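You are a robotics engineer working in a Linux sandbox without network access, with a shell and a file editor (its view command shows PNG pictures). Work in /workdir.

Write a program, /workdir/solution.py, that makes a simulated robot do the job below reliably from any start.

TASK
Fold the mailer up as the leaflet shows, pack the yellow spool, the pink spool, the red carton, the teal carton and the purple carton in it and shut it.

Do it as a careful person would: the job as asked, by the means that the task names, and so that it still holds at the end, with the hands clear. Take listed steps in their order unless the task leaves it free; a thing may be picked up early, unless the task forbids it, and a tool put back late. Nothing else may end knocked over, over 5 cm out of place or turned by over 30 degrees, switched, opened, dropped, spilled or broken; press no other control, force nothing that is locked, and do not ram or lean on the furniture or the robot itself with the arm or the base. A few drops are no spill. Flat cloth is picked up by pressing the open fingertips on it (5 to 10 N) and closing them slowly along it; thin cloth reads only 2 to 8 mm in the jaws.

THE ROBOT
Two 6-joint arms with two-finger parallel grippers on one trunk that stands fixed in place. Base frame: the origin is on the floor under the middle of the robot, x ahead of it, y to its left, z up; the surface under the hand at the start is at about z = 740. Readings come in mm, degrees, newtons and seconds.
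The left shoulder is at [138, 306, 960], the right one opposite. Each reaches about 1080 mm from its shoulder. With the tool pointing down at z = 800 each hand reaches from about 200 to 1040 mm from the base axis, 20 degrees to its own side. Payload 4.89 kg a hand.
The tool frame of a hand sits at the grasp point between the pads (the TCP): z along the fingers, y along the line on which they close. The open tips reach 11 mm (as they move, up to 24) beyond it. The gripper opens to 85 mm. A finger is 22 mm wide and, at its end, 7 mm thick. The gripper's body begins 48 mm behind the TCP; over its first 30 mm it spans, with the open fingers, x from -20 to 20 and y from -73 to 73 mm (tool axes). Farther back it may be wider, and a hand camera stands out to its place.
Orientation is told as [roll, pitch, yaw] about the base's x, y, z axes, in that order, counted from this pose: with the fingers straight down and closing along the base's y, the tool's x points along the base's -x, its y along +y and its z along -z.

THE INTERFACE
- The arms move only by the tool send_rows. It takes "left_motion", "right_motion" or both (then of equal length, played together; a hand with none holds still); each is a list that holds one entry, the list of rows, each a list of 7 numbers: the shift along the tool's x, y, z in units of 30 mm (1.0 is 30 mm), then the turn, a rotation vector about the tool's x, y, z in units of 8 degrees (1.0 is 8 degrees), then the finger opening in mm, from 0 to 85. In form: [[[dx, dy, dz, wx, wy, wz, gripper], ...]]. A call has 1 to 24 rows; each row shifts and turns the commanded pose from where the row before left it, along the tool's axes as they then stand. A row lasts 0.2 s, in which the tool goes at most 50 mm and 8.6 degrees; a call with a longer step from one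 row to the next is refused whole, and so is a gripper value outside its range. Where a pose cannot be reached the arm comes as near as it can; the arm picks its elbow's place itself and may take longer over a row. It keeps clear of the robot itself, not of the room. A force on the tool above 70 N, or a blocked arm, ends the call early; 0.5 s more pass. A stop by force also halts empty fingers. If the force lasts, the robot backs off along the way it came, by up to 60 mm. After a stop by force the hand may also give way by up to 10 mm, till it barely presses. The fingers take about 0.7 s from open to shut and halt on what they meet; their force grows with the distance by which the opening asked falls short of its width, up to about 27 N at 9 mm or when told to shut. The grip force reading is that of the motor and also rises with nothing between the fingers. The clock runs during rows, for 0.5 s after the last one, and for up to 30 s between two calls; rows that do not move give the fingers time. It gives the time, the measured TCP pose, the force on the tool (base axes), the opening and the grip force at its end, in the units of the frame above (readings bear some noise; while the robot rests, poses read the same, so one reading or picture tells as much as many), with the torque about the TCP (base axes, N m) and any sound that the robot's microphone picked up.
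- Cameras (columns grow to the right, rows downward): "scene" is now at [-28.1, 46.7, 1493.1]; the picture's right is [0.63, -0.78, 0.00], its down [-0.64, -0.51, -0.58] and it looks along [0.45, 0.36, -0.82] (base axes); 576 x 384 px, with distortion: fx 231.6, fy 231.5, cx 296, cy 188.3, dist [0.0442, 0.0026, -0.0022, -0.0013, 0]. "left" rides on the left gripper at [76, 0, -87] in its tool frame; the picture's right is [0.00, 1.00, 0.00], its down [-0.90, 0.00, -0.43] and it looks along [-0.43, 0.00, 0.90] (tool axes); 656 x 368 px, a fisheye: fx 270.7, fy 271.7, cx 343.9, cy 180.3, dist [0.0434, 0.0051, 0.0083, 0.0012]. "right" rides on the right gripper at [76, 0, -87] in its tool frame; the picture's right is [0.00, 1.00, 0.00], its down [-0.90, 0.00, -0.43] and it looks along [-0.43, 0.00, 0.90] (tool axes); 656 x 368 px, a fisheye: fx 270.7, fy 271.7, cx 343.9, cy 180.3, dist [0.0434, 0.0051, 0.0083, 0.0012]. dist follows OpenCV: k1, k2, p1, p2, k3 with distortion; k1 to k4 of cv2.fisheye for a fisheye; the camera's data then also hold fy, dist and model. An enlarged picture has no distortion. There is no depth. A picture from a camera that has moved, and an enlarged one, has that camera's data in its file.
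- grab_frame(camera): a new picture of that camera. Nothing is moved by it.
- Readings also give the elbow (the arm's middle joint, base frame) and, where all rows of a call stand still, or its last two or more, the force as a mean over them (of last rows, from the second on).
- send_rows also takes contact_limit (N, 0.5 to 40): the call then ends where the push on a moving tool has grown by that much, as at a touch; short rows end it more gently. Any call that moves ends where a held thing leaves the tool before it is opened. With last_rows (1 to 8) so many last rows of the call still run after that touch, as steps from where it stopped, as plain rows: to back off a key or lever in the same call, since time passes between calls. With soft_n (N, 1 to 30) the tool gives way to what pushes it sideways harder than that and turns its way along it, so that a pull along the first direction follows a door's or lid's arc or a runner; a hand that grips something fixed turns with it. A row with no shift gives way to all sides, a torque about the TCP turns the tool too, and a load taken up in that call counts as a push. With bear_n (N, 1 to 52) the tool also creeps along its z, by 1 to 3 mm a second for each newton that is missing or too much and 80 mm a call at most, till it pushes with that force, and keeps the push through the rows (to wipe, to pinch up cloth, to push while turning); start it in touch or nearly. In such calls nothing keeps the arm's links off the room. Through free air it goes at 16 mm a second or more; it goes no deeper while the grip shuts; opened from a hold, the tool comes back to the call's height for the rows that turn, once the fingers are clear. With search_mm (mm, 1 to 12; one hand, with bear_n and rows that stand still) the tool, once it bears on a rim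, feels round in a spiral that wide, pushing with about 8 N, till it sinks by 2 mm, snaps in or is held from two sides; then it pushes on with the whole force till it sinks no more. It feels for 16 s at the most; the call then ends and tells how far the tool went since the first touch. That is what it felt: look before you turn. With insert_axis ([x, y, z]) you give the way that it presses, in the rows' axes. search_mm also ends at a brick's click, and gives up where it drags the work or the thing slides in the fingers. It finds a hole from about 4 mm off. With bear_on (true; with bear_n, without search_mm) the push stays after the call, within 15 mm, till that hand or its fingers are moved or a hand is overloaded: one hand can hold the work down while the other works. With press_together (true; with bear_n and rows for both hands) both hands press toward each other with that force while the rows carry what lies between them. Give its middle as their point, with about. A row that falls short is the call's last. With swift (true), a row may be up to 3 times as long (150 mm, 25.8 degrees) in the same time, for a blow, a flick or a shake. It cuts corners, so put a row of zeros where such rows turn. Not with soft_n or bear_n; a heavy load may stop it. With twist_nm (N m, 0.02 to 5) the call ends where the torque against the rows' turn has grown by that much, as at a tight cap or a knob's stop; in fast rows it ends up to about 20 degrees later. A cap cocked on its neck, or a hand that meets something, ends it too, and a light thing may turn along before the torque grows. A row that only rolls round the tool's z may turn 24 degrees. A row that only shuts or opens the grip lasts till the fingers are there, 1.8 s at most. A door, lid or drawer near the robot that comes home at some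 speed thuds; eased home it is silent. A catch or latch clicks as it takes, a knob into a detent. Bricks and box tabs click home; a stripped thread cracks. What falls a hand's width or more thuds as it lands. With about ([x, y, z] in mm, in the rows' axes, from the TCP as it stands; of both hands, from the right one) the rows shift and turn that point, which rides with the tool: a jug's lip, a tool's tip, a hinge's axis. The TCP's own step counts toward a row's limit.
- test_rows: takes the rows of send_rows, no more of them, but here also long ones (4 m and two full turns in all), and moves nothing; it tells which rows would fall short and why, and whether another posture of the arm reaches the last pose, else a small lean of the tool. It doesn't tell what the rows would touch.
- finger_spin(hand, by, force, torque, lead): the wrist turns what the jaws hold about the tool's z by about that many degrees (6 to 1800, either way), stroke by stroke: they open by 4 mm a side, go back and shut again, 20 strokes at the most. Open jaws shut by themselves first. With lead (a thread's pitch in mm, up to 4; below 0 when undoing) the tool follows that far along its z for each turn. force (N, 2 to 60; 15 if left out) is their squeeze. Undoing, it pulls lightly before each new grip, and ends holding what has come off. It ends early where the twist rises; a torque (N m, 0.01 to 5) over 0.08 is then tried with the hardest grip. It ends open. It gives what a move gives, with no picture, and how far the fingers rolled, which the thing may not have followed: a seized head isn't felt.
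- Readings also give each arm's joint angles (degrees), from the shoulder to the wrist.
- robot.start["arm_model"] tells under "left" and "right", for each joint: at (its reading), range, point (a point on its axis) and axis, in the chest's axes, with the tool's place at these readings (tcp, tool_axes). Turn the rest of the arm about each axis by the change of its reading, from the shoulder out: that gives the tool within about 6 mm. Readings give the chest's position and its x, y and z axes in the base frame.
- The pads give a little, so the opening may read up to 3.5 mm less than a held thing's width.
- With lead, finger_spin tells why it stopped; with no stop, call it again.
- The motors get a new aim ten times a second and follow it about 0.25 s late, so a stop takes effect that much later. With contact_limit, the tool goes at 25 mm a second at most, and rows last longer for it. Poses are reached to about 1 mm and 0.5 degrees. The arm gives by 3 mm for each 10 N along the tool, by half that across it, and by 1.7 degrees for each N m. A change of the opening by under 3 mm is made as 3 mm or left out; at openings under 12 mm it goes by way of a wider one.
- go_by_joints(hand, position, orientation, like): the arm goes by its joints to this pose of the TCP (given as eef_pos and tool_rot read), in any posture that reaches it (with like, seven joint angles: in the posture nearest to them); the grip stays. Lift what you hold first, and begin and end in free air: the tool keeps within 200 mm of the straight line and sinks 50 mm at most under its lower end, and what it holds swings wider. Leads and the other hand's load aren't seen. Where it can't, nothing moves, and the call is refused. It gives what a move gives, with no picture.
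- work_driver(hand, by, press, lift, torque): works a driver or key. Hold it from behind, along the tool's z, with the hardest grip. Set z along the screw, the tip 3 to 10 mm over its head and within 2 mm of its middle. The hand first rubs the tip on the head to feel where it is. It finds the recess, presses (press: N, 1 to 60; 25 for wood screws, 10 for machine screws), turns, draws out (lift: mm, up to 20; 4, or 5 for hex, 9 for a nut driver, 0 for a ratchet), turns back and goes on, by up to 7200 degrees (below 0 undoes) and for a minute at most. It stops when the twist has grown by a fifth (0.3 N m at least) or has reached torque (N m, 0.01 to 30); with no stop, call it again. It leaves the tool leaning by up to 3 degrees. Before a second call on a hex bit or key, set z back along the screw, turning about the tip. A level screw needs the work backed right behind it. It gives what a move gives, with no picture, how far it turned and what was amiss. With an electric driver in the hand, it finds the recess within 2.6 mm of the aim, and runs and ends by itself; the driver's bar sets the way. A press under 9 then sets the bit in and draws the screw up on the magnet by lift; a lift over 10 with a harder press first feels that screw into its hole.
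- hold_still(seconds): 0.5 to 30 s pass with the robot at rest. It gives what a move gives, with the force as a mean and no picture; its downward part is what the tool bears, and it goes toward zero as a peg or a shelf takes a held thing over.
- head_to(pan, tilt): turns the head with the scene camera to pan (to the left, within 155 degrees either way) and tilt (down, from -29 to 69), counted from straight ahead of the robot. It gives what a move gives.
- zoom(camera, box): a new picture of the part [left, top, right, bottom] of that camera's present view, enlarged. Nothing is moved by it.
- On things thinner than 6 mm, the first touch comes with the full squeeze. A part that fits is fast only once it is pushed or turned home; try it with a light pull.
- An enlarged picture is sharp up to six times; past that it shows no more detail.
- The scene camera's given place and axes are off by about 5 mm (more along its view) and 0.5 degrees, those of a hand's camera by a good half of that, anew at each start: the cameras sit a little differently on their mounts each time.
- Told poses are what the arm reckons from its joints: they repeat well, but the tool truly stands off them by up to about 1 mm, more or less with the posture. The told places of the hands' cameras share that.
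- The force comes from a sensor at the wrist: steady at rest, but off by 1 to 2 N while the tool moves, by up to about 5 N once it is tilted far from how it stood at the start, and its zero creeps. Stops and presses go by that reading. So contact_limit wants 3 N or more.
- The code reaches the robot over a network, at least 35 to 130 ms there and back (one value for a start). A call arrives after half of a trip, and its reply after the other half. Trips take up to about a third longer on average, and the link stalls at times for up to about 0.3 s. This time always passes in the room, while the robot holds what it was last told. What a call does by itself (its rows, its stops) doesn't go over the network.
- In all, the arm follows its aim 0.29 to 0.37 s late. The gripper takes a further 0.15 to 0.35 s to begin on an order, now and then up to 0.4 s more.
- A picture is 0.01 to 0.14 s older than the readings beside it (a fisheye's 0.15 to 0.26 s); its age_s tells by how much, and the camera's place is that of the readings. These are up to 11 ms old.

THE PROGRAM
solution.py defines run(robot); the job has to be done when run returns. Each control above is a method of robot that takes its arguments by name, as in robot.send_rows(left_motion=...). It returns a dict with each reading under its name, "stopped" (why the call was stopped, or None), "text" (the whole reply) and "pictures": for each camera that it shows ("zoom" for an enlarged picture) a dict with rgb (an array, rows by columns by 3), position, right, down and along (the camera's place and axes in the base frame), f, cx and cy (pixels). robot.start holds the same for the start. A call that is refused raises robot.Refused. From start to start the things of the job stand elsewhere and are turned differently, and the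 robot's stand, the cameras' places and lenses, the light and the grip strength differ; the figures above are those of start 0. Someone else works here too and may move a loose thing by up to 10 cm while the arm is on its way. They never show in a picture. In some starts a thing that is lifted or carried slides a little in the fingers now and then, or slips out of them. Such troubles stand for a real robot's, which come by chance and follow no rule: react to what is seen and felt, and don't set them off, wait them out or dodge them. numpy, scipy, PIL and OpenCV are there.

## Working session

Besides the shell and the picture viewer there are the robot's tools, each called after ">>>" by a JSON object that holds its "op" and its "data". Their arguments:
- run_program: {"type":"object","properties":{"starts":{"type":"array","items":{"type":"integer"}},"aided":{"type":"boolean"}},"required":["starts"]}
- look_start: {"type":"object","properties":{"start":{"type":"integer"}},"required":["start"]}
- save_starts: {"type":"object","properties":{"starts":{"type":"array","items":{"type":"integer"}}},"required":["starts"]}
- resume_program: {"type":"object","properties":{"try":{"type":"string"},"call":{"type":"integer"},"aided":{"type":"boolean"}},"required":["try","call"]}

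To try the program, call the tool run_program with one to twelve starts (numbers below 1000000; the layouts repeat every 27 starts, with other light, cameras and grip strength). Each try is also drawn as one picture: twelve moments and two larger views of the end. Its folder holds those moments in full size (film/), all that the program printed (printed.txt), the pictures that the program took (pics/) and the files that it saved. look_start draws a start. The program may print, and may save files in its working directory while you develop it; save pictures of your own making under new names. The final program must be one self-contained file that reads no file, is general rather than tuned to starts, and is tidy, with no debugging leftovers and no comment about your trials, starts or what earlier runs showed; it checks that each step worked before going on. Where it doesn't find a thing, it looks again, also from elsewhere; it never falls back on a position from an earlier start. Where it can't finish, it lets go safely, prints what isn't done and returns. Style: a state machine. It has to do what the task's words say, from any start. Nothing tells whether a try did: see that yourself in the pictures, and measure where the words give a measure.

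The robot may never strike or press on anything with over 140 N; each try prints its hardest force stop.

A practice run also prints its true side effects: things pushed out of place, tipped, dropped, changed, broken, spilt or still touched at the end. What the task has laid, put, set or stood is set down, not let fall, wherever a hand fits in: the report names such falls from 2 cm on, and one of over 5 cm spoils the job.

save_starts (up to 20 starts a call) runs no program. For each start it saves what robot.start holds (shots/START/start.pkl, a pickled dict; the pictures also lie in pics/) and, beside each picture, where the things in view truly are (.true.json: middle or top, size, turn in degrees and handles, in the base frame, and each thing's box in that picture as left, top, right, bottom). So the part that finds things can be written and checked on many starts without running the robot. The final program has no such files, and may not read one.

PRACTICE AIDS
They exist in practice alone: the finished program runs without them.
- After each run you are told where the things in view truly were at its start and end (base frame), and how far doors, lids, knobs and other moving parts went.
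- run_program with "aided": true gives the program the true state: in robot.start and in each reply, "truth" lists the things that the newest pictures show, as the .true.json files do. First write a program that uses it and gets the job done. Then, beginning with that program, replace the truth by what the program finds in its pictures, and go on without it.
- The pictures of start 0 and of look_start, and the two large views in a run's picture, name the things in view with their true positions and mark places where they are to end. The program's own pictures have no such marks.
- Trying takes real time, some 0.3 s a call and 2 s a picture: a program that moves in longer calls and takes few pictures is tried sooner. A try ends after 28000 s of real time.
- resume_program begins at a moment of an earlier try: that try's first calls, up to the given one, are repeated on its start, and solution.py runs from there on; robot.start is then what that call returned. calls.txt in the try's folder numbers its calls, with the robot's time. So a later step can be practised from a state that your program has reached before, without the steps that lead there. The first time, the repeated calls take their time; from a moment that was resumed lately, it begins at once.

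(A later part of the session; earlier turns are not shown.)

```bash
cd /workdir && grep -n "TUCK\b" src/*.py | head -3; sed -n 110,181p src/a_base.py;  for d in runs/058_start* runs/061_start*; do echo $d; grep "tuck_flap" $d/log.txt | sed -n '2p;5,8p' | sed -e 's/  */ /g' -e 's/\[ /[/g' | awk '{o=""; for(i=4;i<=NF;i++){ if($i~/^(bw|lid|lf)=/ || $i~/^w[0-9]/ || $i ~ /\]$/ || (i>4 && $(i+1) ~ /\]$/)) o=o" "$i}; printf "%s ||", o} END{print ""}' | cut -c1-420; done | grep -v "^runs" | sed 's/ w0.0//g'
```

```text
src/f_plan.py:8:HOLD_CORNER, STRADDLE, TUCK = tool(180, 22, 200), tool(180, 18, 180), tool(180, 30, -90)
src/f_plan.py:23:            *(((p, TUCK), ((-20, 44, 50), tool(0, 33, 90))) for p in ((-20, -62, 70), (-50, -125, 95)))],
src/h_fold.py:232:                + vec(0, -sin(slope), cos(slope)) * 1.5 - TUCK[:, 1] * np.sign(TUCK[1, 1]) * PAD)

def both_halves(half):
    return half + [(-x, y) for x, y in reversed(half)]


def make_panels():
    """Each panel's parent, a point on its crease, its direction away from the crease and its flat outline."""
    panels = {
        "base": (None, (0, 0), (0, 1), both_halves([(101.5, -71.5), (101.5, 71.5)])),
        "front wall": ("base", (0, -71.5), (0, -1), both_halves([(103, -120), (103, -71.5)])),
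        "wall top": ("front wall", (0, -119.5), (0, -1), both_halves([(100, -126.5), (100, -119.5)])),
        "inner wall": ("wall top", (0, -126.5), (0, -1), both_halves(
            [(39, -172.3), (41, -175.3), (71, -175.3), (73, -172.3), (96, -172.3), (99, -126.5)])),
        "back wall": ("base", (0, 71.5), (0, 1), both_halves([(103, 71.5), (103, 120)])),
        "lid": ("back wall", (0, 119.5), (0, 1), both_halves([(98, 119.5), (98, 252.6)])),
        "flap": ("lid", (0, 252.6), (0, 1), both_halves([(93, 252.6), (81, 293)])),
    }
    for side, s in SIGN.items():
        def placed(outline):
            return [(s * x, y) for x, y in outline][::s]
        panels[f"{side} side"] = ("base", (s * 101.5, 0), (s, 0), placed(
            [(101.5, -68.2), (149.7, -68.2), (149.7, 68.2), (101.5, 68.2)]))
        panels[f"{side} front ear"] = (f"{side} side", (0, -68.2), (0, -1), placed(
            [(104, -128.3), (137.8, -128.3), (147.8, -108), (147.8, -68.2), (104, -68.2)]))
        panels[f"{side} back ear"] = (f"{side} side", (0, 68.2), (0, 1), placed(
            [(104, 68.2), (147.8, 68.2), (147.8, 103.5), (138, 123.5), (104, 123.5)]))
        panels[f"{side} wing"] = ("lid", (s * 96.8, 0), (s, 0), placed(
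            [(96.8, 124.8), (106, 128.7), (117, 137.3), (126, 148), (137.4, 171), (137.4, 231.3), (96.8, 246.3)]))
    return panels


PANELS = make_panels()


def panel_frames(angles):
    """The turn and shift that take each panel from the flat blank to its folded place."""
    frames = {"base": (np.eye(3), np.zeros(3))}
    for name, (parent, crease, out, _) in PANELS.items():
        if parent:
            turn, shift = frames[parent]
            fold, pivot = spin(vec(out[1], -out[0], 0), angles.get(name, 0)), vec(*crease, THICK / 2)
            frames[name] = (turn @ fold, shift + turn @ (pivot - fold @ pivot))
    return frames


def rim(name, gap):
    """Points along a panel's flat outline, with the outline's direction at each."""
    corners = np.array([(*p, 0) for p in PANELS[name][3]], float)
    points, along = [], []
    for a, b in zip(corners, np.roll(corners, -1, 0)):
        length = np.linalg.norm(b - a)
        count = max(1, round(length / gap))
        points += [a + (b - a) * (i + 0.5) / count for i in range(count)]
        along += [(b - a) / length] * count
    return np.array(points), np.array(along)


def surface(name, gap):
    """Points on and inside a panel's flat outline."""
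    corners = np.array(PANELS[name][3], np.float32)
    (x0, y0), (x1, y1) = corners.min(0), corners.max(0)
    inside = [(x, y, 0) for x in np.arange(x0 + gap, x1, gap) for y in np.arange(y0 + gap, y1, gap)
              if cv2.pointPolygonTest(corners, (x, y), False) > 0]
    return np.concatenate([rim(name, gap)[0], np.reshape(inside, (-1, 3))])


SURFACES = {name: surface(name, 14) + Z * THICK / 2 for name in PANELS}


def card_points(angles):
    """Points all over the mailer, in its own frame."""
    return np.concatenate([SURFACES[name] @ turn.T + shift for name, (turn, shift) in panel_frames(angles).items()])
 45.7 55.6] 3.5 2.8] w62.3 bw=91 lid=57 lf=48 || 44.4 53.7] 3. 2.5] w62.3 bw=91 lid=62 lf=48 || -92.3 87.2] -1.1 -1.3] bw=91 lid=62 lf=50 || -61.8 67.2] -3.2 -2.6] bw=86 lid=66 lf=103 || -60.1 58.5] -3. ] 43.5 52.5] 7. ] w64.1 bw=85 lid=72 lf=107 ||
 47.3 55.1] 1.9 2.3] w62.7 bw=91 lid=57 lf=50 || 46. 53.5] 1.6 2.5] w62.7 bw=91 lid=60 lf=50 || -92.4 89.7] 0.7 -0.5] bw=91 lid=59 lf=50 || -63.1 69.7] -2.2 -2.1] bw=88 lid=59 lf=105 || 44.5 52.3] 3.2 8.2] w64.4 -60.8 60.9] -2.1 -2.1] bw=88 lid=66 lf=113 ||
 46.4 55.5] 0. ] w62.1 bw=91 lid=57 lf=49 || 45.2 53.6] -1.5 0.7] w62.4 bw=91 lid=61 lf=49 || -92.2 89.9] 0.2 0.2] bw=91 lid=61 lf=49 || -63. 69.5] 0. ] bw=87 lid=64 lf=103 || -61. 60.7] -3.6 -0.7] 52. ] 0.3 5.7] w63.4 bw=85 lid=72 lf=106 ||

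 46.8 55.3] 1. 0.5] w62.0 bw=91 lid=57 lf=50 || 44.4 53.3] -0.4 0.9] w62.0 bw=91 lid=62 lf=50 || -92.3 88.9] -1.4 -0.5] bw=91 lid=62 lf=50 || -62.7 69.1] -5.1 -1.4] bw=88 lid=63 lf=102 || -60.7 59.6] -4.1 -1.7] 44.9 51.7] 1.3 5.9] w63.6 bw=86 lid=72 lf=106 ||
 46.5 54.9] 4.9 2.6] w61.9 bw=91 lid=58 lf=50 || 44.9 52.7] 3. ] w61.9 bw=91 lid=62 lf=50 || -91. 90.6] 1.8 -0.6] bw=91 lid=62 lf=50 || -61.6 71.1] -1.5 -1.2] bw=88 lid=64 lf=102 || -59.9 61.5] -1.6 -1.7] 45.1 51.3] 4.1 7.8] w63.6 bw=85 lid=73 lf=104 ||
 46.8 55.4] 1.8 2.1] w62.8 bw=91 lid=57 lf=50 || 44.9 52.7] 2. ] w63.2 bw=91 lid=62 lf=50 || -92. 88.9] 0.1 1.5] bw=91 lid=62 lf=50 || -62.3 70.1] -3.1 0.5] bw=84 lid=67 lf=99 || -60.5 60.6] -3.4 0.7] 44.8 52.1] 2.1 6.6] w64.4 bw=85 lid=72 lf=105 ||
 45.7 54.7] 2.4 1.4] w62.4 bw=91 lid=58 lf=49 || 53. ] 1.9 1.7] w62.4 bw=91 lid=62 lf=49 || -92.2 89.4] -1.9 0.2] bw=91 lid=62 lf=49 || -62.9 69.7] -5.6 -0.8] bw=84 lid=68 lf=99 || -61.6 60.4] -5.1 -0.3] 42.9 51.3] 2.5 6.6] w64.8 bw=85 lid=73 lf=105 ||
 46.4 55.4] 3.8 4.4] w62.8 bw=91 lid=58 lf=50 || 44.9 52.7] 3.3 4.2] w62.8 bw=91 lid=62 lf=50 || -91.9 89.4] 0.6 -1.4] bw=91 lid=62 lf=50 || -62.6 69.5] -3.8 -1.1] bw=84 lid=68 lf=98 || -60.7 60.3] -3.8 -1.8] 45.1 51.9] 4.2 8.4] w64.0 bw=85 lid=73 lf=103 ||
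 46.3 54.2] 0. ] w62.7 bw=91 lid=58 lf=50 || 44.8 52.4] 1. ] w62.7 bw=91 lid=63 lf=50 || 89. ] 0.9 -0.1] bw=91 lid=63 lf=50 || -62.5 68.8] -2.2 -0.9] bw=86 lid=67 lf=100 || -61.5 59.9] -2.9 -1.2] 44.6 50.8] 4.3 5.4] w64.0 bw=85 lid=73 lf=103 ||
 46.8 54.9] 5.1 2.9] w62.4 bw=91 lid=57 lf=50 || 45.8 52.6] 4. 3.4] w62.7 bw=91 lid=62 lf=50 || -92.3 89.3] -0.6 -0.7] bw=91 lid=62 lf=50 || -62.9 69.7] -4.2 -1.4] bw=84 lid=68 lf=98 || 45.6 51.1] 9. ] w64.4 -61.3 60.4] -4.5 -2.4] bw=85 lid=72 lf=104 ||
 55. ] 1. ] w62.0 bw=91 lid=59 lf=50 || 44.8 52.2] 0.1 1.5] w62.0 bw=91 lid=64 lf=50 || -92. 88.2] 0.3 1.6] bw=91 lid=64 lf=50 || -63. 69.6] -3. 0.3] bw=87 lid=68 lf=96 || 45. 50.4] 2.8 5.4] w63.2 -61.3 59.6] -3.9 -0.8] bw=85 lid=74 lf=101 ||
 46.3 55.4] 0.2 2.6] w62.9 bw=91 lid=58 lf=50 || 45.3 52.7] 1.1 2.5] w62.9 bw=91 lid=63 lf=50 || -91.5 88.5] 0.2 2.6] bw=91 lid=63 lf=50 || -62.6 68.3] -3.4 2.6] bw=90 lid=65 lf=105 || -60.5 58.8] -3.7 2.5] 51. ] 3.3 5.1] w62.9 bw=86 lid=73 lf=104 ||
 46.9 55.8] -1.2 0.8] w62.6 bw=91 lid=57 lf=48 || 46. 52.4] -0.8 0.8] w63.3 bw=91 lid=62 lf=48 || 88. ] 0. ] bw=91 lid=61 lf=49 || -63.2 67.7] -5.1 -1.6] bw=88 lid=62 lf=103 || 45.1 51.3] 0.8 5.5] w64.0 -61.5 59.2] -4.3 -1.7] bw=88 lid=69 lf=109 ||
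 46.4 56.7] 2.7 1.7] w61.9 bw=91 lid=56 lf=49 || 45.5 54.3] 1.8 2.9] w61.9 bw=91 lid=60 lf=49 || -92.7 88.4] -0.2 -0.2] bw=91 lid=60 lf=49 || -63.7 67.9] -5.5 -2.1] bw=83 lid=64 lf=79 || 58. ] -5.7 -4.1] 45.2 57.2] 17. ] w65.3 bw=83 lid=66 lf=86 ||
 46.1 56.6] 0.1 -0.1] w62.3 bw=91 lid=57 lf=50 || 44.9 53.6] 0.4 0.5] w62.3 bw=91 lid=61 lf=50 || -92. 88.6] 0. 0.1] bw=91 lid=61 lf=51 || -63.2 68.4] -3.6 -1.9] bw=88 lid=60 lf=103 || -60.7 59.5] -1. ] 45. 52.8] 1.6 6.2] w62.6 bw=89 lid=67 lf=111 ||

 46.3 55.1] 1.7 2.7] w62.4 bw=91 lid=57 lf=49 || 45.1 52.9] 0.4 3.3] w62.7 bw=91 lid=61 lf=49 || -92. 87.3] 0.1 -0.1] bw=91 lid=62 lf=51 || -62.3 67.6] -3.5 -0.9] bw=86 lid=66 lf=102 || -60.7 58.2] -3.3 -1.9] 44. 51.2] 1.1 7.4] w64.7 bw=85 lid=72 lf=106 ||
 45.7 55.7] 2.5 0.8] w61.9 bw=91 lid=58 lf=49 || 44.1 52.8] 1.1 2.4] w61.9 bw=91 lid=63 lf=49 || -91.4 87.9] -0.6 0.7] bw=91 lid=63 lf=49 || -61.7 67.9] -4.3 -0.4] bw=84 lid=68 lf=101 || 44.8 52.1] 3.5 7.3] w63.2 -60.2 58.5] -3.3 -0.8] bw=85 lid=73 lf=107 ||
 45.8 54.9] 3.5 1.5] w62.8 bw=91 lid=59 lf=49 || 44.7 51.6] 2.1 2.5] w62.8 bw=91 lid=64 lf=49 || -92.3 87.7] -2. 0.2] bw=91 lid=63 lf=49 || -62.3 68.3] -6. -0.7] bw=85 lid=68 lf=101 || 44.6 51.3] 3.4 6.7] w62.4 -61. 58.9] -5.4 -1.3] bw=85 lid=73 lf=106 ||
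```

```bash
cd /workdir && cat src/f_plan.py; dev/lg 061 250 395 412 | cut -c1-200
```

```text
# ---------------------------------------------------------------- choosing where to work

HOVER = 80
UPRIGHT, SIDEWAYS, BACKWARD = tool(-90), tool(0), tool(90)
HOLD_BESIDE, HOLD_BEHIND, HOLD_BEFORE = tool(-90, 15, 180), tool(120, 28, 110), tool(-110, 25, -110)
HOLD_CORNER, STRADDLE, TUCK = tool(180, 22, 200), tool(180, 18, 180), tool(180, 30, -90)
POSTURES = {  # the left hand's and the right hand's fingertips at the outermost moments of each part of the job
    "sides": [(((-45, 0, 3), HOLD_BESIDE), (p, UPRIGHT))
              for p in ((160, 0, 0), (145, -95, 13), (145, 95, 13), (63, -95, 65), (63, 85, 65))]
    + [(((-40, 200, z), HOLD_BESIDE), (p, UPRIGHT))
       for z, p in ((100, (155, 200, 80)), (3, (155, 200, 0)), (3, (60, 200, 10)))],
    "front": [(((10, 20, 3), HOLD_BEHIND), ((25, -190, 0), SIDEWAYS)),
              (((10, 20, 3), HOLD_BEHIND), ((25, -50, 50), tool(0, 14, 0))),
              (((-60, -61, 14), STRADDLE), ((25, -50, 50), tool(0, 14, 0)))],
    "flap": [(((0, 160, 3), HOLD_BEFORE), ((0, 312, 0), SIDEWAYS))],
    "back": [(((-93, -68, 53), HOLD_CORNER), ((40, 53, 189), tool(0, 42, -90))),
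             (((-93, -68, 53), HOLD_CORNER), ((40, 252, 10), SIDEWAYS))],
    "lid": [(((-93, -68, 90), HOLD_CORNER), ((-20, 262, 55), BACKWARD)),
            (((-93, -68, 53), HOLD_CORNER), ((-20, 30, 70), BACKWARD)),
            (((-93, -68, 53), HOLD_CORNER), ((-20, 97, 111), tool(0, 42, 90))),
            *(((p, TUCK), ((-20, 44, 50), tool(0, 33, 90))) for p in ((-20, -62, 70), (-50, -125, 95)))],
}
FINGER_SPOTS = vec([168, 0, 0], [-168, 0, 0], [157, 200, 0], [-157, 200, 0], [25, -192, 0], [-25, -192, 0],
                   [0, 312, 0])
OUTLINE = np.concatenate([rim(name, 30)[0] for name in PANELS])
BLANK = cKDTree(card_points({})[:, :2])
WORK_AREA = cKDTree(np.concatenate([BLANK.data] + [FINGER_SPOTS[:, :2] + heading(a)[:2] * 15 for a in range(0, 360, 60)]))
MIDDLE = vec(0, 60, 0)
EASY = 18
PUSH_SPOTS = {"inner wall": (0, -149), "flap": (0, 272), "base": (0, 0), "lid": (0, 190),
              **{f"{side} {part}": (s * x, y) for side, s in SIGN.items()
                 for part, x, y in (("side", 126, 0), ("front ear", 126, -96), ("back ear", 126, 95), ("wing", 117, 200))}}


def turns_of(poses):
    return Rotation.from_euler("z", poses[:, 2:], degrees=True).as_matrix()


def to_base(poses, points):
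    """Points of the mailer's frame, in the base frame, for each of many poses."""
    return points @ turns_of(poses).transpose(0, 2, 1) + np.c_[poses[:, :2], np.full(len(poses), BENCH_Z)][:, None]


def distance_from(area, poses, points):
    """How far each point on the bench lies from an area of the mailer's frame, for each of many poses."""
    return area.query((points[:, :2] - poses[:, None, :2]) @ turns_of(poses)[:, :2, :2])[0]


def arm_ease(room, hand, tip, axes, opening=0):
    """How comfortably the arm takes these poses (about mm, below 0 if it cannot), and its spheres."""
    joints, spare, balls = arm_balls(hand, tip - axes @ TIP, axes, opening)
    return np.minimum(np.minimum(spare - 8, joint_room(joints) * 2 - 6), room.clearance(balls)), balls


def arms_apart(left, right):
    """The room between the two arms, leaving aside that between the two hands."""
    return np.minimum(ball_gap(left[..., HAND_BALLS:, :], right), ball_gap(left, right[..., HAND_BALLS:, :])) - 2


def rubbing_ease(hand, tips):
    """Near its shoulder an arm is too stiff to slide its fingertips over the bench smoothly."""
    return (np.linalg.norm((tips - shoulder(hand))[..., :2], axis=-1) - 390) / 5


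def posture_ease(room, poses, part, mirror):
    own, turns = Frame(mirror=mirror), turns_of(poses)
    eases = []
    for pair in POSTURES[part]:
        arms = []
        for hand, (tip, axes) in zip((own.left, own.right), pair):
            tips = to_base(poses, own.axes[None] @ tip)[:, 0]
            ease, balls = arm_ease(room, hand, tips, turns @ own.tool(axes))
            eases.append(ease if tip[2] else np.minimum(ease, rubbing_ease(hand, tips)))
            arms.append(balls)
        eases.append(arms_apart(*arms))
    return np.min(eases, 0)


def better_mirror(room, pose, part):
    return max((1, -1), key=lambda mirror: min(posture_ease(room, pose[None], part, mirror)[0], EASY))


def standing_ease(room, poses):
    """How much room the blank has from obstacles, the wall, the robot's trunk and the bench's edges."""
    outline = to_base(poses, OUTLINE)
    return np.min([on_map(room.low, outline).min(1) - 5, outline[..., 0].min(1) - 160,
                   room.depth - room.bench.local(outline)[..., 1].max(1) - 10,
                   room.inset(to_base(poses, MIDDLE[None])[:, 0]) - 110], 0)


def work_ease(room, poses, parts):
    """How much room the named parts of the job have at each pose."""
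    eases = [standing_ease(room, poses), room.inset(to_base(poses, FINGER_SPOTS)).min(1) - 3]
    for part in parts:
        either = [posture_ease(room, poses, part, mirror) for mirror in (1, -1)]
        eases.append(np.min(either, 0) if part == "sides" else np.max(either, 0))
    return np.min(eases, 0)


def slide_route(start, goal, turn, bulge):
    """Poses on the way from one pose to another; the blank's middle bows out by a vector."""
    a, b = (Frame(pose).point(MIDDLE) for pose in (start, goal))
    t = np.linspace(0, 1, 2 + int(max(np.linalg.norm(b - a) + 2 * np.linalg.norm(bulge), abs(turn) * 4) / 25))[:, None]
    poses = np.c_[(a + (b - a) * t + bulge * np.sin(np.pi * t))[:, :2], start[2] + turn * t]
    poses[:, :2] -= (turns_of(poses) @ MIDDLE)[:, :2]
    return poses


def item_room(route, points):
    """How far points on the bench stay from the blank on its route and from the work at the route's end."""
    return np.minimum(distance_from(BLANK, route, points).min(0) - 5 * (len(route) > 1),
                      distance_from(WORK_AREA, route[-1:], points)[0])


def in_the_way(route, items):
    return [name for name, pose in items.items() if item_room(route, footprint(name, pose)).min() < 8]


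def work_places(room):
    """Poses all over the bench at which the whole job can be done, and their ease."""
    spots = room.bench.point(grid(np.arange(-640, -150, 20), np.arange(130, 380, 20)).reshape(-1, 3))
    poses = np.array([(*spot[:2], yaw) for spot in spots for yaw in range(-160, -45, 8)])
    poses = poses[work_ease(room, poses, ()) > 0]
    ease = np.concatenate([work_ease(room, some, POSTURES) for some in np.array_split(poses, len(poses) // 200 + 1)])
    return poses[ease > 0], ease[ease > 0]


def plan_slide(room, places, pose, items, parts):
    """The cheapest route to a pose with room to work; it has only the present pose if the mailer can stay."""
    def cramp(ease):
        return np.maximum(EASY - ease, 0) * 0.7 + np.maximum(8 - ease, 0) * 3

    shifted = pose + grid(range(-100, 101, 25), range(-100, 101, 25)).reshape(-1, 3)
    poses, ease = np.concatenate([places[0], shifted]), np.concatenate([places[1], work_ease(room, shifted, parts)])
    turns = wrap(poses[:, 2] - pose[2])
    costs = 4 + np.linalg.norm(poses[:, :2] - pose[:2], axis=1) / 50 + abs(turns) / 12 + cramp(ease)
    best = pose[None]
    least = cramp(work_ease(room, best, parts)[0]) + 4 * len(in_the_way(best, items))
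    needed = min(3, standing_ease(room, best)[0] - 3)
    for i in np.argsort(costs)[:150]:
        for turn, bulge in itertools.product([turns[i]] + [turns[i] - 360 * np.sign(turns[i])] * int(abs(turns[i]) > 110),
                                             [(0, 0, 0), (70, 0, 0), (0, -60, 0), (70, -60, 0), (140, -40, 0)]):
            cost = costs[i] + abs(turn - turns[i]) / 100 + np.linalg.norm(bulge) / 50
            if cost < least:
                route = slide_route(pose, poses[i], turn, room.bench.axes @ bulge)
                cost += 4 * len(in_the_way(route, items))
                if cost < least and standing_ease(room, route).min() > needed:
                    best, least = route, cost
    return best


def plan_push(room, route, flat):
    """Where the fingertips press to slide the blank along the first part of a route.

    Returns the poses of that part and, for each hand that helps, its spot and tool axes in the mailer's frame.
    """
    for count in range(min(len(route), 10), 1, -1):
        part, options = route[:count], {hand: [] for hand in HANDS}
        for hand, name, camera in itertools.product(HANDS, flat, range(-180, 180, 45)):
            spot = vec(*PUSH_SPOTS[name], 0)
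            tips, axes = to_base(part, spot[None])[:, 0], turns_of(part) @ tool(camera)
            tips, axes = np.r_[tips, tips[[0, -1]] + Z * (HOVER + 20)], np.r_[axes, axes[[0, -1]]]
            ease, balls = arm_ease(room, hand, tips, axes)
            wrist = solve_arm(hand, tips, axes)[0][:, 5]
            ease = min(ease.min(), rubbing_ease(hand, tips).min() + 3, room.inset(tips).min() - 15, 30)
            ease -= 5 * (name in ("base", "lid"))
            if ease > 3 and abs(wrist).max() < 130:
                options[hand].append((ease - abs(wrist).max() / 20, spot, tool(camera), balls))
        pairs = [(min(a[0], b[0]) + min(np.linalg.norm(a[1] - b[1]), 320) / 10, a, b)
                 for a, b in itertools.product(*options.values()) if np.linalg.norm(a[1] - b[1]) > 185]
        for _, a, b in sorted(pairs, key=lambda pair: -pair[0]):
            if ball_gap(a[3], b[3]).min() > 15:
                return part, {"left": a[1:3], "right": b[1:3]}
    middles = to_base(route, MIDDLE[None])[:, 0] - Frame(route[0]).point(MIDDLE)
    part = (route[0] + middles * (1, 1, 0))[:max(2, len(route) // 2)]
    tips = to_base(part, MIDDLE[None] / 2)[:, 0]
    options = [(np.minimum(arm_ease(room, hand, tips, turns_of(part) @ tool(camera))[0], rubbing_ease(hand, tips)).min(),
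                hand, camera) for hand in HANDS for camera in range(-180, 180, 45)]
    _, hand, camera = max(options)
    return part, {hand: (MIDDLE / 2, tool(camera))}
 395 682.9 look_over:1665 l[-238.7 63.4 111.3] F[-0.7 -0.8 0.1] w85.1 | bw=40 iw=92 lbe=95 llw=94 ls=90 lf=49 wt=87 
 396 684.2 look_over:1665 l[-238.5 63.2 111.1] F[-0.4 -0.9 0.1] w85.1 | bw=40 iw=92 lbe=95 llw=94 ls=90 lf=49 wt=87 
 398 688.3 look_over:1665 l[-208.3 28.1 108.9] F[-0.6 -0. -0.8] w85.1 | bw=40 fw=89 iw=92 lbe=95 llw=94 ls=90 lf=49 wt=87 
 400 693.8 look_over:1665 l[-174.1 86.3 109.1] F[0.3 1. 0.3] w85.1 | bw=40 fw=89 iw=92 lbe=95 llw=94 ls=90 lf=49 wt=87 
 fallen pink spool [675.8 154.7 751.1] 22 0 truth {'name': 'pink spool', 'centre': [676.0, 154.0, 748.0], 'size': [50.0, 50.0, 17.0], 'yaw': -113.0, 'tilt': 0, 'foot_top_z': [740.0, 757.0]}
## slide call 401 t 693.8 cpu 76
 402 700.8 slide:1881 l[-62.6 50. 90.4] F[0.1 -0.6 0.8] w0.0 | bw=40 fw=89 iw=92 lbe=95 lfe=90 llw=94 ls=90 wt=87 
 403 704.7 slide:1881 l[-0.7 29.2 80.3] F[-0.3 0.2 1.] w0.0 | bw=40 fw=89 iw=92 lbe=95 ls=90 rbe=94 rs=90 wt=87 
 406 706.6 slide:1885 l[0.1 28.9 20.3] F[-0.3 -0.7 2.1] w5.3 | bw=39 fw=89 iw=92 lbe=95 lfe=90 ls=90 rbe=94 rs=90 wt=87 stopped in row 4 (left hand): the force on the tool passed its limit a 
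!! FAILED slide stopped in row 4 (left hand): the force on the tool passed its limit at 84 N 
!! FAILED arrange stopped in row 4 (left hand): the force on the tool passed its limit at 84 N 
 407 709.8 let_go:1556 l[0.1 29.2 99.5] F[-0.6 -0.3 -0.9] w27.7 | bw=39 fw=89 iw=92 lbe=95 ls=90 rbe=94 rs=90 wt=87 
 408 711.9 let_go:1556 r[383.8 -201.1 300.3] F[0.4 -0.4 0.5] w0.0 | bw=39 fw=89 iw=92 lbe=95 ls=90 rbe=94 rs=90 wt=87 
## arrange call 408 t 711.9 cpu 77
## slide call 410 t 711.9 cpu 77
 411 714.4 park:1545 r[383.4 -201.7 290.2] F[0.1 -0.1 0.4] w0.0 | bw=39 fw=89 iw=92 lbe=95 ls=90 rbe=94 rs=90 wt=87 
 412 716.1 slide:1881 l[0. 29.6 79.4] F[-0.4 -0.3 0.2] w0.0 | bw=39 fw=89 iw=92 lbe=95 ls=90 rbe=94 rs=90 wt=87 
```

```bash
cd /workdir && dev/lg 061 243 425 520 | cut -c1-330 | sed 's/fw=89//; s/[lr]lw=92//g; s/[lr]fe=90//g' | head -90
```

```text
 427 715.9 park:1545 r[441.1 -195.6 289.8] F[-0.6 0.7 0.6] w0.0 | 
 428 719.4 look_over:1665 l[-294. 185.2 178.] F[0.5 -1.1 -1.] w0.0 | bw=40 lbe=96  ls=90 lf=50 rbe=90  wt=87 
## lay_flat teal carton call 430 t 719.4 cpu 100
 431 726.0 look_over:1665 l[82.4 29.3 108.8] F[-0.3 0.9 0.7] w85.1 | bw=40  iw=92 lbe=96 rbe=90  rs=90 wt=87 
 433 729.8 look_over:1665 l[103.1 -12.1 108.8] F[-0.6 0. 0.6] w85.1 | bw=40  iw=92 lbe=96 rbe=90  rs=90 wt=87 
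 435 735.2 look_over:1665 l[149.8 37.6 108.] F[0. 0.1 0.1] w85.1 | bw=40  iw=92 lf=50 rbe=90  rs=90 wt=87 
 fallen teal carton [527.6 74.3 771.3] -170 90 truth {'name': 'teal carton', 'centre': [528.0, 74.0, 769.0], 'size': [52.0, 36.0, 17.0], 'yaw': 12.0, 'tilt': 90, 'foot_top_z': [743.0, 795.0]}
 437 747.7 park:1545 l[-437.1 -145.2 292.5] F[-0.2 -0.4 -0.2] w0.0 | 
 438 751.8 lay_flat:1861 r[78.7 33.4 106.3] F[1.1 -0.4 0.4] w58.1 | bw=40  iw=92 lbe=96 rbe=90  rs=90 wt=87 
 439 752.6 take:1743 r[78.8 32.9 71.7] F[-1.6 0.3 0.8] w58.1 | bw=40  iw=92 lbe=96 rbe=90  rs=90 wt=87 
 440 754.9 take:1744 r[78.6 33.3 43.9] F[-1.9 -0.8 1.7] w58.1 | bw=40  iw=92 lbe=96 rbe=90  rs=92 wt=87 stopped in row 8 (right hand): the force on the tool changed by as muc 
!! FAILED lay_flat the teal carton cannot be gripped
!! FAILED arrange the teal carton cannot be gripped
 441 756.9 let_go:1556 l[-437. -145.6 302.3] F[0.2 -0.1 -0.2] w0.0 | bw=40  iw=92 lbe=96 rbe=90  rs=92 wt=87 
 442 759.8 let_go:1556 r[78.9 33. 100.1] F[-0.8 0.1 -0.5] w79.9 | bw=40  iw=92 lbe=96 rbe=90  rs=92 wt=87 
## arrange call 442 t 759.8 cpu 108
## search_item teal carton call 444 t 759.8 cpu 109
## lay_flat teal carton call 447 t 759.8 cpu 111
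 448 766.8 park:1545 r[441.9 -194.5 289.3] F[-1.3 0.6 0.1] w0.0 | 
 449 771.7 look_over:1665 l[77.2 -237.9 108.8] F[0.8 -0.1 -0.6] w84.8 | bw=40  iw=92 lbe=96 ls=90 rbe=90  rs=92 wt=87 
 451 775.5 look_over:1665 l[82.6 -283.7 109.3] F[-0.6 0.3 0.9] w84.8 | bw=40  iw=92 lbe=96 ls=90 rbe=90  rs=92 wt=87 
 453 780.9 look_over:1665 l[143.7 -252.9 109.1] F[-0.6 0.3 0.1] w84.8 | bw=40  iw=92 lbe=96 ls=90 rbe=90  rs=92 wt=87 
 fallen teal carton [243. -9.9 810.4] 70 75 truth {'name': 'teal carton', 'centre': [528.0, 74.0, 769.0], 'size': [52.0, 36.0, 17.0], 'yaw': 0.0, 'tilt': 90, 'foot_top_z': [743.0, 795.0]}
 455 792.9 lay_flat:1861 l[147.4 -258.9 149.2] F[0.7 -0.9 -1.4] w39.3 | bw=40  iw=92 lbe=96 ls=90 rbe=90  rs=92 wt=87 
 456 793.8 take:1743 l[147.6 -258.6 113.6] F[0. 0.3 0.8] w39.3 | bw=40  iw=92 lbe=96 ls=90 rbe=90  rs=92 wt=87 
 457 796.3 take:1744 l[147.1 -259. 69.1] F[-0. -0.4 0.6] w39.3 | bw=40  iw=92 lbe=96 ls=90 rbe=90  rs=92 wt=87 
 458 798.8 take:1746 l[147.1 -258.9 69.1] F[0.1 -0.3 0.4] w12.5 | bw=40  iw=92 lbe=96 ls=90 rbe=90  rs=92 wt=87 
 459 801.0 take:1748 l[147.2 -258.9 69.1] F[0.1 -0.4 0.7] w39.3 | bw=40  iw=92 lbe=96 ls=90 rbe=90  rs=92 wt=87 
!! FAILED lay_flat the teal carton cannot be gripped
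!! FAILED arrange the teal carton cannot be gripped
 460 803.9 let_go:1556 l[147.2 -258.5 99.9] F[0.4 0.3 -0.2] w61.1 | bw=40  iw=92 lbe=96 ls=90 rbe=90  rs=92 wt=87 
 461 806.0 let_go:1556 r[441.9 -194.5 299.4] F[0.3 -1.2 -0.7] w0.0 | bw=40  iw=92 lbe=96 ls=90 rbe=90  rs=92 wt=87 
## arrange call 461 t 806.0 cpu 121
## search_item teal carton call 463 t 806.0 cpu 121
 467 812.6 park:1545 l[-436.6 -149.5 289.7] F[0.4 0.5 0.6] w0.0 | 
 468 815.9 look_over:1665 r[148. -251.7 176.1] F[1.9 -0.2 -0.3] w0.0 | bw=40  lbe=96 ls=90 rbe=90  rs=92 wt=87 
 471 819.7 park:1545 r[442.3 -191.1 290.7] F[-1.3 -0.7 0.2] w0.0 | 
 472 823.8 look_over:1665 l[-1.2 16.7 176.9] F[-0.9 0.1 -0.1] w0.0 | bw=40  lbe=96  ls=90 lf=50 rbe=90  rs=92 wt=87 
 475 828.6 look_over:1665 l[-306.6 -37.6 177.2] F[1.3 -0.8 -0.5] w0.0 | bw=40  iw=92 lbe=96  ls=90 lf=50 wt=87 
 478 833.0 park:1545 l[-436. -149.4 289.6] F[-0.8 0.6 0.4] w0.0 | 
 479 835.8 look_over:1665 r[271.2 -67.6 177.1] F[0.2 0.3 -0.6] w0.0 | bw=40  iw=92 lf=50 rbe=90  rs=92 wt=87 
 482 839.4 park:1545 r[441.6 -190.7 290.4] F[-0.4 0. 0.8] w0.0 | 
 483 842.9 look_over:1665 l[-295. 182.6 176.8] F[0.3 -1. -0.6] w0.0 | bw=40 iw=92 lbe=96  ls=90 lf=50  wt=87 
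## lay_flat teal carton call 485 t 842.9 cpu 127
 486 849.4 look_over:1665 l[82.1 29.7 108.4] F[-0.5 0.5 0.9] w85.1 | bw=40  iw=92 lbe=96 rbe=90  rs=92 wt=87 
 488 853.2 look_over:1665 l[103.4 -11. 107.8] F[-0.3 0.7 0.3] w85.1 | bw=40  iw=92 lbe=96 rbe=90  rs=92 wt=87 
 490 858.5 look_over:1665 l[149.5 38.4 108.1] F[0. 0. 0.3] w85.1 | bw=40  iw=92 lf=50 rbe=90  rs=92 wt=87 
 fallen teal carton [527.4 73.9 772.] 109 90 truth {'name': 'teal carton', 'centre': [528.0, 74.0, 769.0], 'size': [52.0, 36.0, 17.0], 'yaw': 0.0, 'tilt': 90, 'foot_top_z': [743.0, 795.0]}
 492 871.3 park:1545 l[-436. -148.7 290.2] F[0.5 -0.5 -0.1] w0.0 | 
 493 875.4 lay_flat:1861 r[80.4 34.8 107.5] F[1.2 -0.7 -0.3] w57.8 | bw=40  iw=92 lbe=96 rbe=90  rs=92 wt=87 
 494 876.3 take:1743 r[80.5 34.4 72.6] F[-0.7 0.3 1.2] w57.8 | bw=40  iw=92 lbe=96 rbe=90  rs=92 wt=87 
 495 878.8 take:1744 r[80.1 34.5 27.3] F[-0.7 0.3 1.1] w57.8 | bw=40  iw=92 lbe=96 rbe=90  rs=92 wt=87 
 496 885.4 take:1746 r[80. 34.2 28.2] F[-1. 0.1 2.8] w38.3 | bw=37  iw=92 lbe=95 rbe=90  rs=92 wt=87 
 497 886.3 take:1751 r[80.2 34.1 39.2] F[-1.1 0.4 -1.2] w38.3 | bw=37  iw=92 lbe=95 rbe=90  rs=91 wt=87 
 498 887.6 lay_flat:1864 r[80.4 34.2 88.8] F[-0.6 0.2 -1.5] w38.3 | bw=37  iw=92 lbe=95 rbe=90  rs=91 wt=87 
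 499 891.3 carry:1774 r[-201.5 -91.7 53.1] F[-2. 0.9 -2.4] w38.3 | bw=46  iw=92 lbe=95 rbe=90  rs=90 wt=87 
 500 892.1 set_down:1781 r[-202.4 -94. 53.1] F[-0.6 0.1 0.2] w38.3 | bw=47  iw=92 lbe=95 rbe=90  rs=90 wt=87 
 501 893.6 set_down:1782 r[-202.2 -93.9 42.9] F[-0.5 0.3 2.1] w38.3 | bw=50  iw=92 lbe=95 rbe=90  rs=90 wt=87 stopped in row 5 (right hand): the force on the tool changed by as muc 
 502 895.7 set_down:1788 r[-202.2 -93.9 43.] F[-0.4 -0.4 1.8] w43.6 | bw=37  iw=92 lbe=95 rbe=86  rs=90 wt=87 
 503 897.2 set_down:1790 r[-202.2 -93.7 84.7] F[-0.4 0.2 0.3] w43.6 | bw=29 iw=92 lbe=95 lf=49 rbe=86  rs=90 wt=87 
## arrange call 503 t 897.2 cpu 136
 509 903.1 park:1545 r[443.1 -194.4 287.2] F[1.3 -1.1 2.] w0.0 | bw=29  iw=92 lbe=95  ls=90  rs=90 wt=87 
!! FAILED locate the mailer is not to be seen
!! FAILED arrange the mailer is not to be seen
 513 906.3 let_go:1556 l[-436.1 -148.9 300.1] F[0.2 0.1 -0.5] w0.0 | bw=29  iw=92 lbe=95  ls=90  rs=90 wt=87 
 514 908.4 let_go:1556 r[443.1 -194.1 297.3] F[0.1 0.8 0.4] w0.0 | bw=29  iw=92 lbe=95  ls=90  rs=90 wt=87 
## arrange call 514 t 908.4 cpu 137
 518 910.6 park:1545 l[-436. -148.9 289.8] F[0.1 -0.4 0.] w0.0 | bw=29  iw=92 lbe=95  ls=90  rs=90 wt=87 
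!! FAILED locate the mailer is not to be seen
!! FAILED arrange the mailer is not to be seen
```

```bash
cd /workdir && grep -h "take:1746" runs/061_start*/log.txt | grep -o " w[0-9.]* " | sort -n -k1.3 | uniq -c | tr '\n' ' '; echo; cat src/e_find.py
```

```text
      1  w12.5        4  w30.9        2  w31.2        5  w31.3        2  w31.5        4  w31.6        3  w31.7        1  w35.1        1  w35.3        1  w35.4        1  w35.6        1  w38.3        1  w49.1        1  w49.3        2  w49.5        6  w49.6        4  w49.7        2  w49.9       13  w50.0        2  w50.2        2  w50.7        6  w51.1        7  w51.2        7  w51.3        2  w51.4        2  w51.5        2  w51.6        1  w52.5  


# ---------------------------------------------------------------- finding things

MAP_CELL = 4
MAP = grid(np.arange(100, 1300, MAP_CELL), np.arange(-900, 1000, MAP_CELL), BENCH_Z)
SURROUNDINGS = grid(range(-260, 260, 10), range(-190, 330, 10))
SQUARE = grid(range(-70, 71), range(-70, 71))
ITEM_HEIGHT = 17
ITEMS = {  # length, width, range of hue
    "yellow spool": (50, 50, (42, 70)),
    "pink spool": (50, 50, (-40, -7)),
    "red carton": (52, 36, (-7, 17)),
    "teal carton": (52, 36, (160, 205)),
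    "purple carton": (75, 32, (245, 295)),
}


def stamp(shapes, cell, radius):
    """Draws outlines, given in mm around the middle, into a square image."""
    n = int(radius / cell)
    image = np.zeros((2 * n + 1, 2 * n + 1), np.float32)
    for outline in shapes:
        cv2.fillPoly(image, [np.round((outline[:, :2] / cell + n) * 8).astype(np.int32)], 1, shift=3)
    return image


def correlate(image, kernel):
    return cv2.filter2D(image.astype(np.float32), -1, kernel, borderType=cv2.BORDER_CONSTANT)


def best_place(total):
    index = np.unravel_index(total.argmax(), total.shape)
    return total[index], index


def outlines(pose, angles):
    """The corners of each panel, in the base frame."""
    return [np.array([(*p, THICK / 2) for p in PANELS[name][3]]) @ turn.T + shift
            for name, (turn, shift) in place_panels(pose, angles).items()]


def search_mailer(view, angles, near, yaws):
    """Looks for the mailer all over the map. Returns its pose and how well that fits, up to 1."""
    pixels, eye = view.project(MAP), view.placement()[0]
    score = np.where(is_card(view.sample(view.colours(), pixels)), 1, -1) * view.seen(pixels)
    guesses = []
    for yaw in yaws:
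        cast = [eye + (corners - eye) * (eye[2] - BENCH_Z) / (eye[2] - corners[:, 2:]) - (*near[:2], 0)
                for corners in outlines((*near[:2], yaw), angles)]
        total, index = best_place(correlate(score, stamp(cast, MAP_CELL, 400)))
        guesses.append((total, vec(*MAP[index][:2], yaw)))
    guesses.sort(key=lambda guess: -guess[0])
    best = guesses[0][1]
    fits = []
    for guess in [best] + [pose for _, pose in guesses if abs(wrap(pose[2] - best[2])) > 150][:1]:
        view.balance(Frame(guess).point(SURROUNDINGS))
        fits.append(fit_mailer([view], guess, angles, reaches=(14, 8, 5)))
    pose, _, share = max(fits, key=lambda fit: fit[2])
    return pose, share


def item_outline(name, yaw):
    length, width, _ = ITEMS[name]
    if length == width:
        return np.array([heading(a) * length / 2 for a in range(0, 360, 20)])
    corners = vec([1, 1, 0], [-1, 1, 0], [-1, -1, 0], [1, -1, 0]) * (length / 2, width / 2, 0) @ spin(Z, yaw).T
    return np.concatenate(np.linspace(corners, np.roll(corners, -1, 0), 4, endpoint=False, axis=1))


def has_hue(colours, name, tint=0.11):
    hue, saturation, value = np.moveaxis(cv2.cvtColor(colours, cv2.COLOR_RGB2HSV), -1, 0)
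    low, high = ITEMS[name][2]
    return ((hue - low) % 360 < high - low) & (saturation > 0.12) & (saturation * value > tint)


def filled_out(mask):
    """The convex hulls of a mask's larger parts, which take in the labels on a thing."""
    hulls = np.zeros(mask.shape, np.uint8)
    joined = ndimage.binary_closing(ndimage.binary_opening(mask, np.ones((3, 3))), np.ones((3, 3)), iterations=8)
    for contour in cv2.findContours(joined.astype(np.uint8), cv2.RETR_EXTERNAL, cv2.CHAIN_APPROX_SIMPLE)[0]:
        if cv2.contourArea(contour) > 150:
            cv2.fillConvexPoly(hulls, cv2.convexHull(contour), 1)
    return hulls > 0


def item_evidence(view, name, top, in_box):
    """A level square around a point, in cells of 1 mm: how much each cell looks like a thing's top and like its side.

    Also gives the cells that look like any part of the thing, and those that have at least a trace of its colour.
    """
    pixels = view.project(top + SQUARE)
    colours, seen = view.sample(view.colours(), pixels), view.seen(pixels)
    own = has_hue(colours, name)
    others = np.any([filled_out(has_hue(colours, other)) for other in ITEMS if other != name], 0)
    light = colours.max(-1)
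    ground = np.maximum(ndimage.grey_opening(light, (55, 55)), np.percentile(np.where(seen, light, 1), 55))
    pale = (light > (1.15 if in_box else 1.22 * ground + 0.05)) & ~is_card(colours) & ~others
    score = np.select([own, filled_out(own & seen), pale], [1, 0.8, 0.6], -0.8) * seen
    side_score = np.where(others | is_card(colours), np.maximum(score, 0), score)
    return score, side_score, (own | pale) & seen, has_hue(colours, name, 0.08) & seen


def fit_item(view, name, near, floor=0.0):
    """Fits the silhouette of a thing that lies flat to the picture. Returns its pose and how well it fits, up to 1."""
    top = vec(*near[:2], BENCH_Z + floor + ITEM_HEIGHT)
    score, side_score, alike, tinted = item_evidence(view, name, top, floor > 0)
    eye = view.placement()[0] - top
    shrink = eye[2] / (eye[2] + ITEM_HEIGHT)
    best = None
    for yaw in range(0, 180, 180 if ITEMS[name][0] == ITEMS[name][1] else 4):
        outline = item_outline(name, yaw)
        both = np.concatenate([outline, eye + (outline - eye) * shrink])[:, :2].astype(np.float32)
        kernel = stamp([cv2.convexHull(both)[:, 0]], 1, 68)
        whole, face = (cv2.GaussianBlur(shape, (0, 0), 2) for shape in (kernel, stamp([outline], 1, 68)))
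        total, index = best_place(correlate(score, face) + correlate(side_score, whole - face))
        if best is None or total > best[0]:
            best = total, index, yaw, kernel
    total, index, yaw, kernel = best
    impulse = np.zeros(score.shape, np.float32)
    impulse[index] = 1
    inside = correlate(impulse, kernel[::-1, ::-1].copy()) > 0.5
    around = ndimage.binary_dilation(inside, iterations=12) & ~ndimage.binary_dilation(inside, iterations=4)
    quality = (total / kernel.sum() - alike[around].mean()) * min(1, tinted[inside].mean() / 0.15)
    return vec(*(top + SQUARE[index])[:2], yaw), quality


def fit_fallen(views, name, near, in_box):
    """Fits a thing that may stand or lean to pictures from different sides. Returns its middle and its axes."""
    top, evidence = vec(*near[:2], BENCH_Z + ITEM_HEIGHT), []
    solid = np.concatenate([item_outline(name, 0) + Z * ITEM_HEIGHT * half for half in (-0.5, 0.5)])
    for view in views:
        score, side_score, _, _ = item_evidence(view, name, top, in_box)
        evidence.append((view.placement()[0] - top, cv2.GaussianBlur(0.4 * score + 0.6 * side_score, (0, 0), 1)))

    def placed(x, y, lowest, yaw, roll=0, pitch=0):
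        axes = spin((roll, pitch, 0), 1) @ spin(Z, yaw)
        return vec(x, y, lowest - (solid @ axes[2]).min() - ITEM_HEIGHT), axes

    def cost(values):
        middle, axes = placed(*values)
        corners, total = middle + solid @ axes.T, 0
        for eye, score in evidence:
            cast = (eye + (corners - eye) * eye[2] / (eye[2] - corners[:, 2:]))[:, :2].astype(np.float32)
            total -= (stamp([cv2.convexHull(cast)[:, 0]], 1, len(score) // 2) * score).sum()
        return total

    fits = []
    for yaw, (lowest, tilts, favour) in itertools.product((0, 90), ((4, [], 1.03), (45, [(-95, 95)] * 2, 1))):
        fit = optimize.differential_evolution(cost, [(-40, 40), (-40, 40), (0, lowest), (yaw - 55, yaw + 55), *tilts],
                                              popsize=10, maxiter=150, tol=0.003, polish=False, seed=0)
        fits.append((fit.fun * favour, placed(*fit.x)))
    middle, axes = min(fits, key=first)[1]
    return top + middle, axes


def find_item(view, name, allowed):
    """The best match for a thing among the map's allowed cells: its pose and how well it fits."""
    pixels = view.project(MAP + Z * ITEM_HEIGHT)
    own = has_hue(view.sample(view.colours(), pixels), name, 0.08) & view.seen(pixels) & allowed
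    amount = cv2.blur(own.astype(np.float32), (13, 13))
    fits = [(None, 0.0)]
    for _ in range(4):
        index = np.unravel_index(amount.argmax(), amount.shape)
        if amount[index] < 0.04:
            break
        fits.append(fit_item(view, name, MAP[index]))
        cv2.circle(amount, (int(index[1]), int(index[0])), 14, 0, -1)
    return max(fits, key=second)


def edge_strength(view, brightness, lines, normal):
    """The typical rise in brightness across each line of points, toward the normal."""
    near, far = view.project(lines - normal * 4), view.project(lines + normal * 4)
    seen = view.seen(near) & view.seen(far)
    rise = np.clip(view.sample(brightness, far) - view.sample(brightness, near), -0.3, 0.3)
    return (rise * seen).sum(-1) / (seen.sum(-1) + 0.3 * seen.shape[-1])


def find_bench(view, pose):
    """A frame at the bench's front right corner (x to the right, y to the wall), and the bench's depth."""
    middle = Frame(pose).point((0, 60, 0))
    brightness = np.log(view.colours()[..., 2] + np.float32(0.1))

    def strongest(yaw, across, along, turned=False):
        axes = spin(Z, yaw)[:, [1, 0, 2] if turned else [0, 1, 2]]
        rises = edge_strength(view, brightness, middle + grid(along, across) @ axes.T, axes[:, 1])
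        return rises.max(), across[rises.argmax()]

    lengthwise, outward = np.arange(-250, 350, 8), np.arange(120, 560, 2)
    yaw = max(np.arange(-170, -10, 1.0), key=lambda a: strongest(a, outward, lengthwise)[0])
    yaw = max(yaw + np.arange(-1, 1.1, 0.25), key=lambda a: strongest(a, outward, lengthwise)[0])
    back = strongest(yaw, outward, lengthwise)[1]
    right = strongest(yaw, np.arange(200, 700, 2), np.arange(back - 550, back - 20, 5), turned=True)[1]
    front = strongest(yaw, np.arange(back - 900, back - 450, 2), np.arange(right - 600, right, 5))[1]
    return Frame((*(middle + spin(Z, yaw) @ (right, front, 0))[:2], yaw)), back - front


def map_mask(shapes):
    """The map's cells inside these outlines."""
    mask = np.zeros(MAP.shape[:2], np.uint8)
    for outline in shapes:
        cells = (outline[:, :2] - MAP[0, 0, :2]) / MAP_CELL
        cv2.fillPoly(mask, [np.round(cells * 8).astype(np.int32)], 1, shift=3)
    return mask > 0


def distance_map(mask):
    """Each cell's distance from the nearest cell of the mask."""
    return ndimage.distance_transform_edt(~mask) * MAP_CELL if mask.any() else np.full(mask.shape, 1e3)


def on_map(values, points):
    cells = np.round((points[..., :2] - MAP[0, 0, :2]) / MAP_CELL).astype(int)
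    return values[np.clip(cells[..., 1], 0, MAP.shape[0] - 1), np.clip(cells[..., 0], 0, MAP.shape[1] - 1)]


def footprint(name, pose):
    return vec(*pose[:2], BENCH_Z) + item_outline(name, pose[2])


class Room:
    """The bench, the wall behind it and whatever stands on it that is no part of the job."""

    def __init__(self, bench, depth):
        self.bench, self.depth = bench, depth
        self.top = self.inset(MAP) > 0
        self.bare = np.zeros(MAP.shape[:2], bool)
        self.tall = self.low = np.full(MAP.shape[:2], 1e3)

    def inset(self, points):
        """How far points lie inside the bench's edges."""
        x, y, _ = np.moveaxis(self.bench.local(points), -1, 0)
        return np.minimum(np.minimum(-x, y), self.depth - y)

    def learn(self, views, known):
        """Whatever is not known and no picture shows as bare bench is an obstacle; the large ones count as tall."""
        self.bare |= distance_map(map_mask(known)) < 22
        for view in views:
            pixels = view.project(MAP)
            colours = view.sample(view.colours(), pixels)
            light = colours.max(-1)
            self.bare |= view.seen(pixels) & (np.ptp(colours, axis=-1) < 0.14 * light) & (abs(light - 0.85) < 0.4)
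        taken = ndimage.binary_opening(~self.bare & (self.inset(MAP) > 16), iterations=1)
        labels, count = ndimage.label(ndimage.binary_closing(taken, iterations=2))
        areas = np.bincount(labels.ravel(), minlength=count + 1) * MAP_CELL ** 2
        self.tall = distance_map(ndimage.binary_fill_holes((labels > 0) & (areas[labels] > 9000)))
        self.low = np.minimum(self.tall, distance_map((labels > 0) & (areas[labels] > 250)))

    def clearance(self, balls):
        """The least distance of an arm's spheres from the wall, the obstacles and the robot's trunk."""
        centres, height = balls[..., :3], balls[..., 2] - BENCH_Z
        distances = (self.depth - 25 - self.bench.local(centres)[..., 1],
                     np.hypot(on_map(self.tall, centres), np.maximum(height - 270, 0)),
                     np.hypot(on_map(self.low, centres), np.maximum(height - 35, 0)),
                     np.hypot(np.maximum(centres[..., 0] - 150, 0), np.maximum(height - 65, 0)))
        return (np.min(distances, 0) - balls[..., 3])[..., :-7].min(-1)
```

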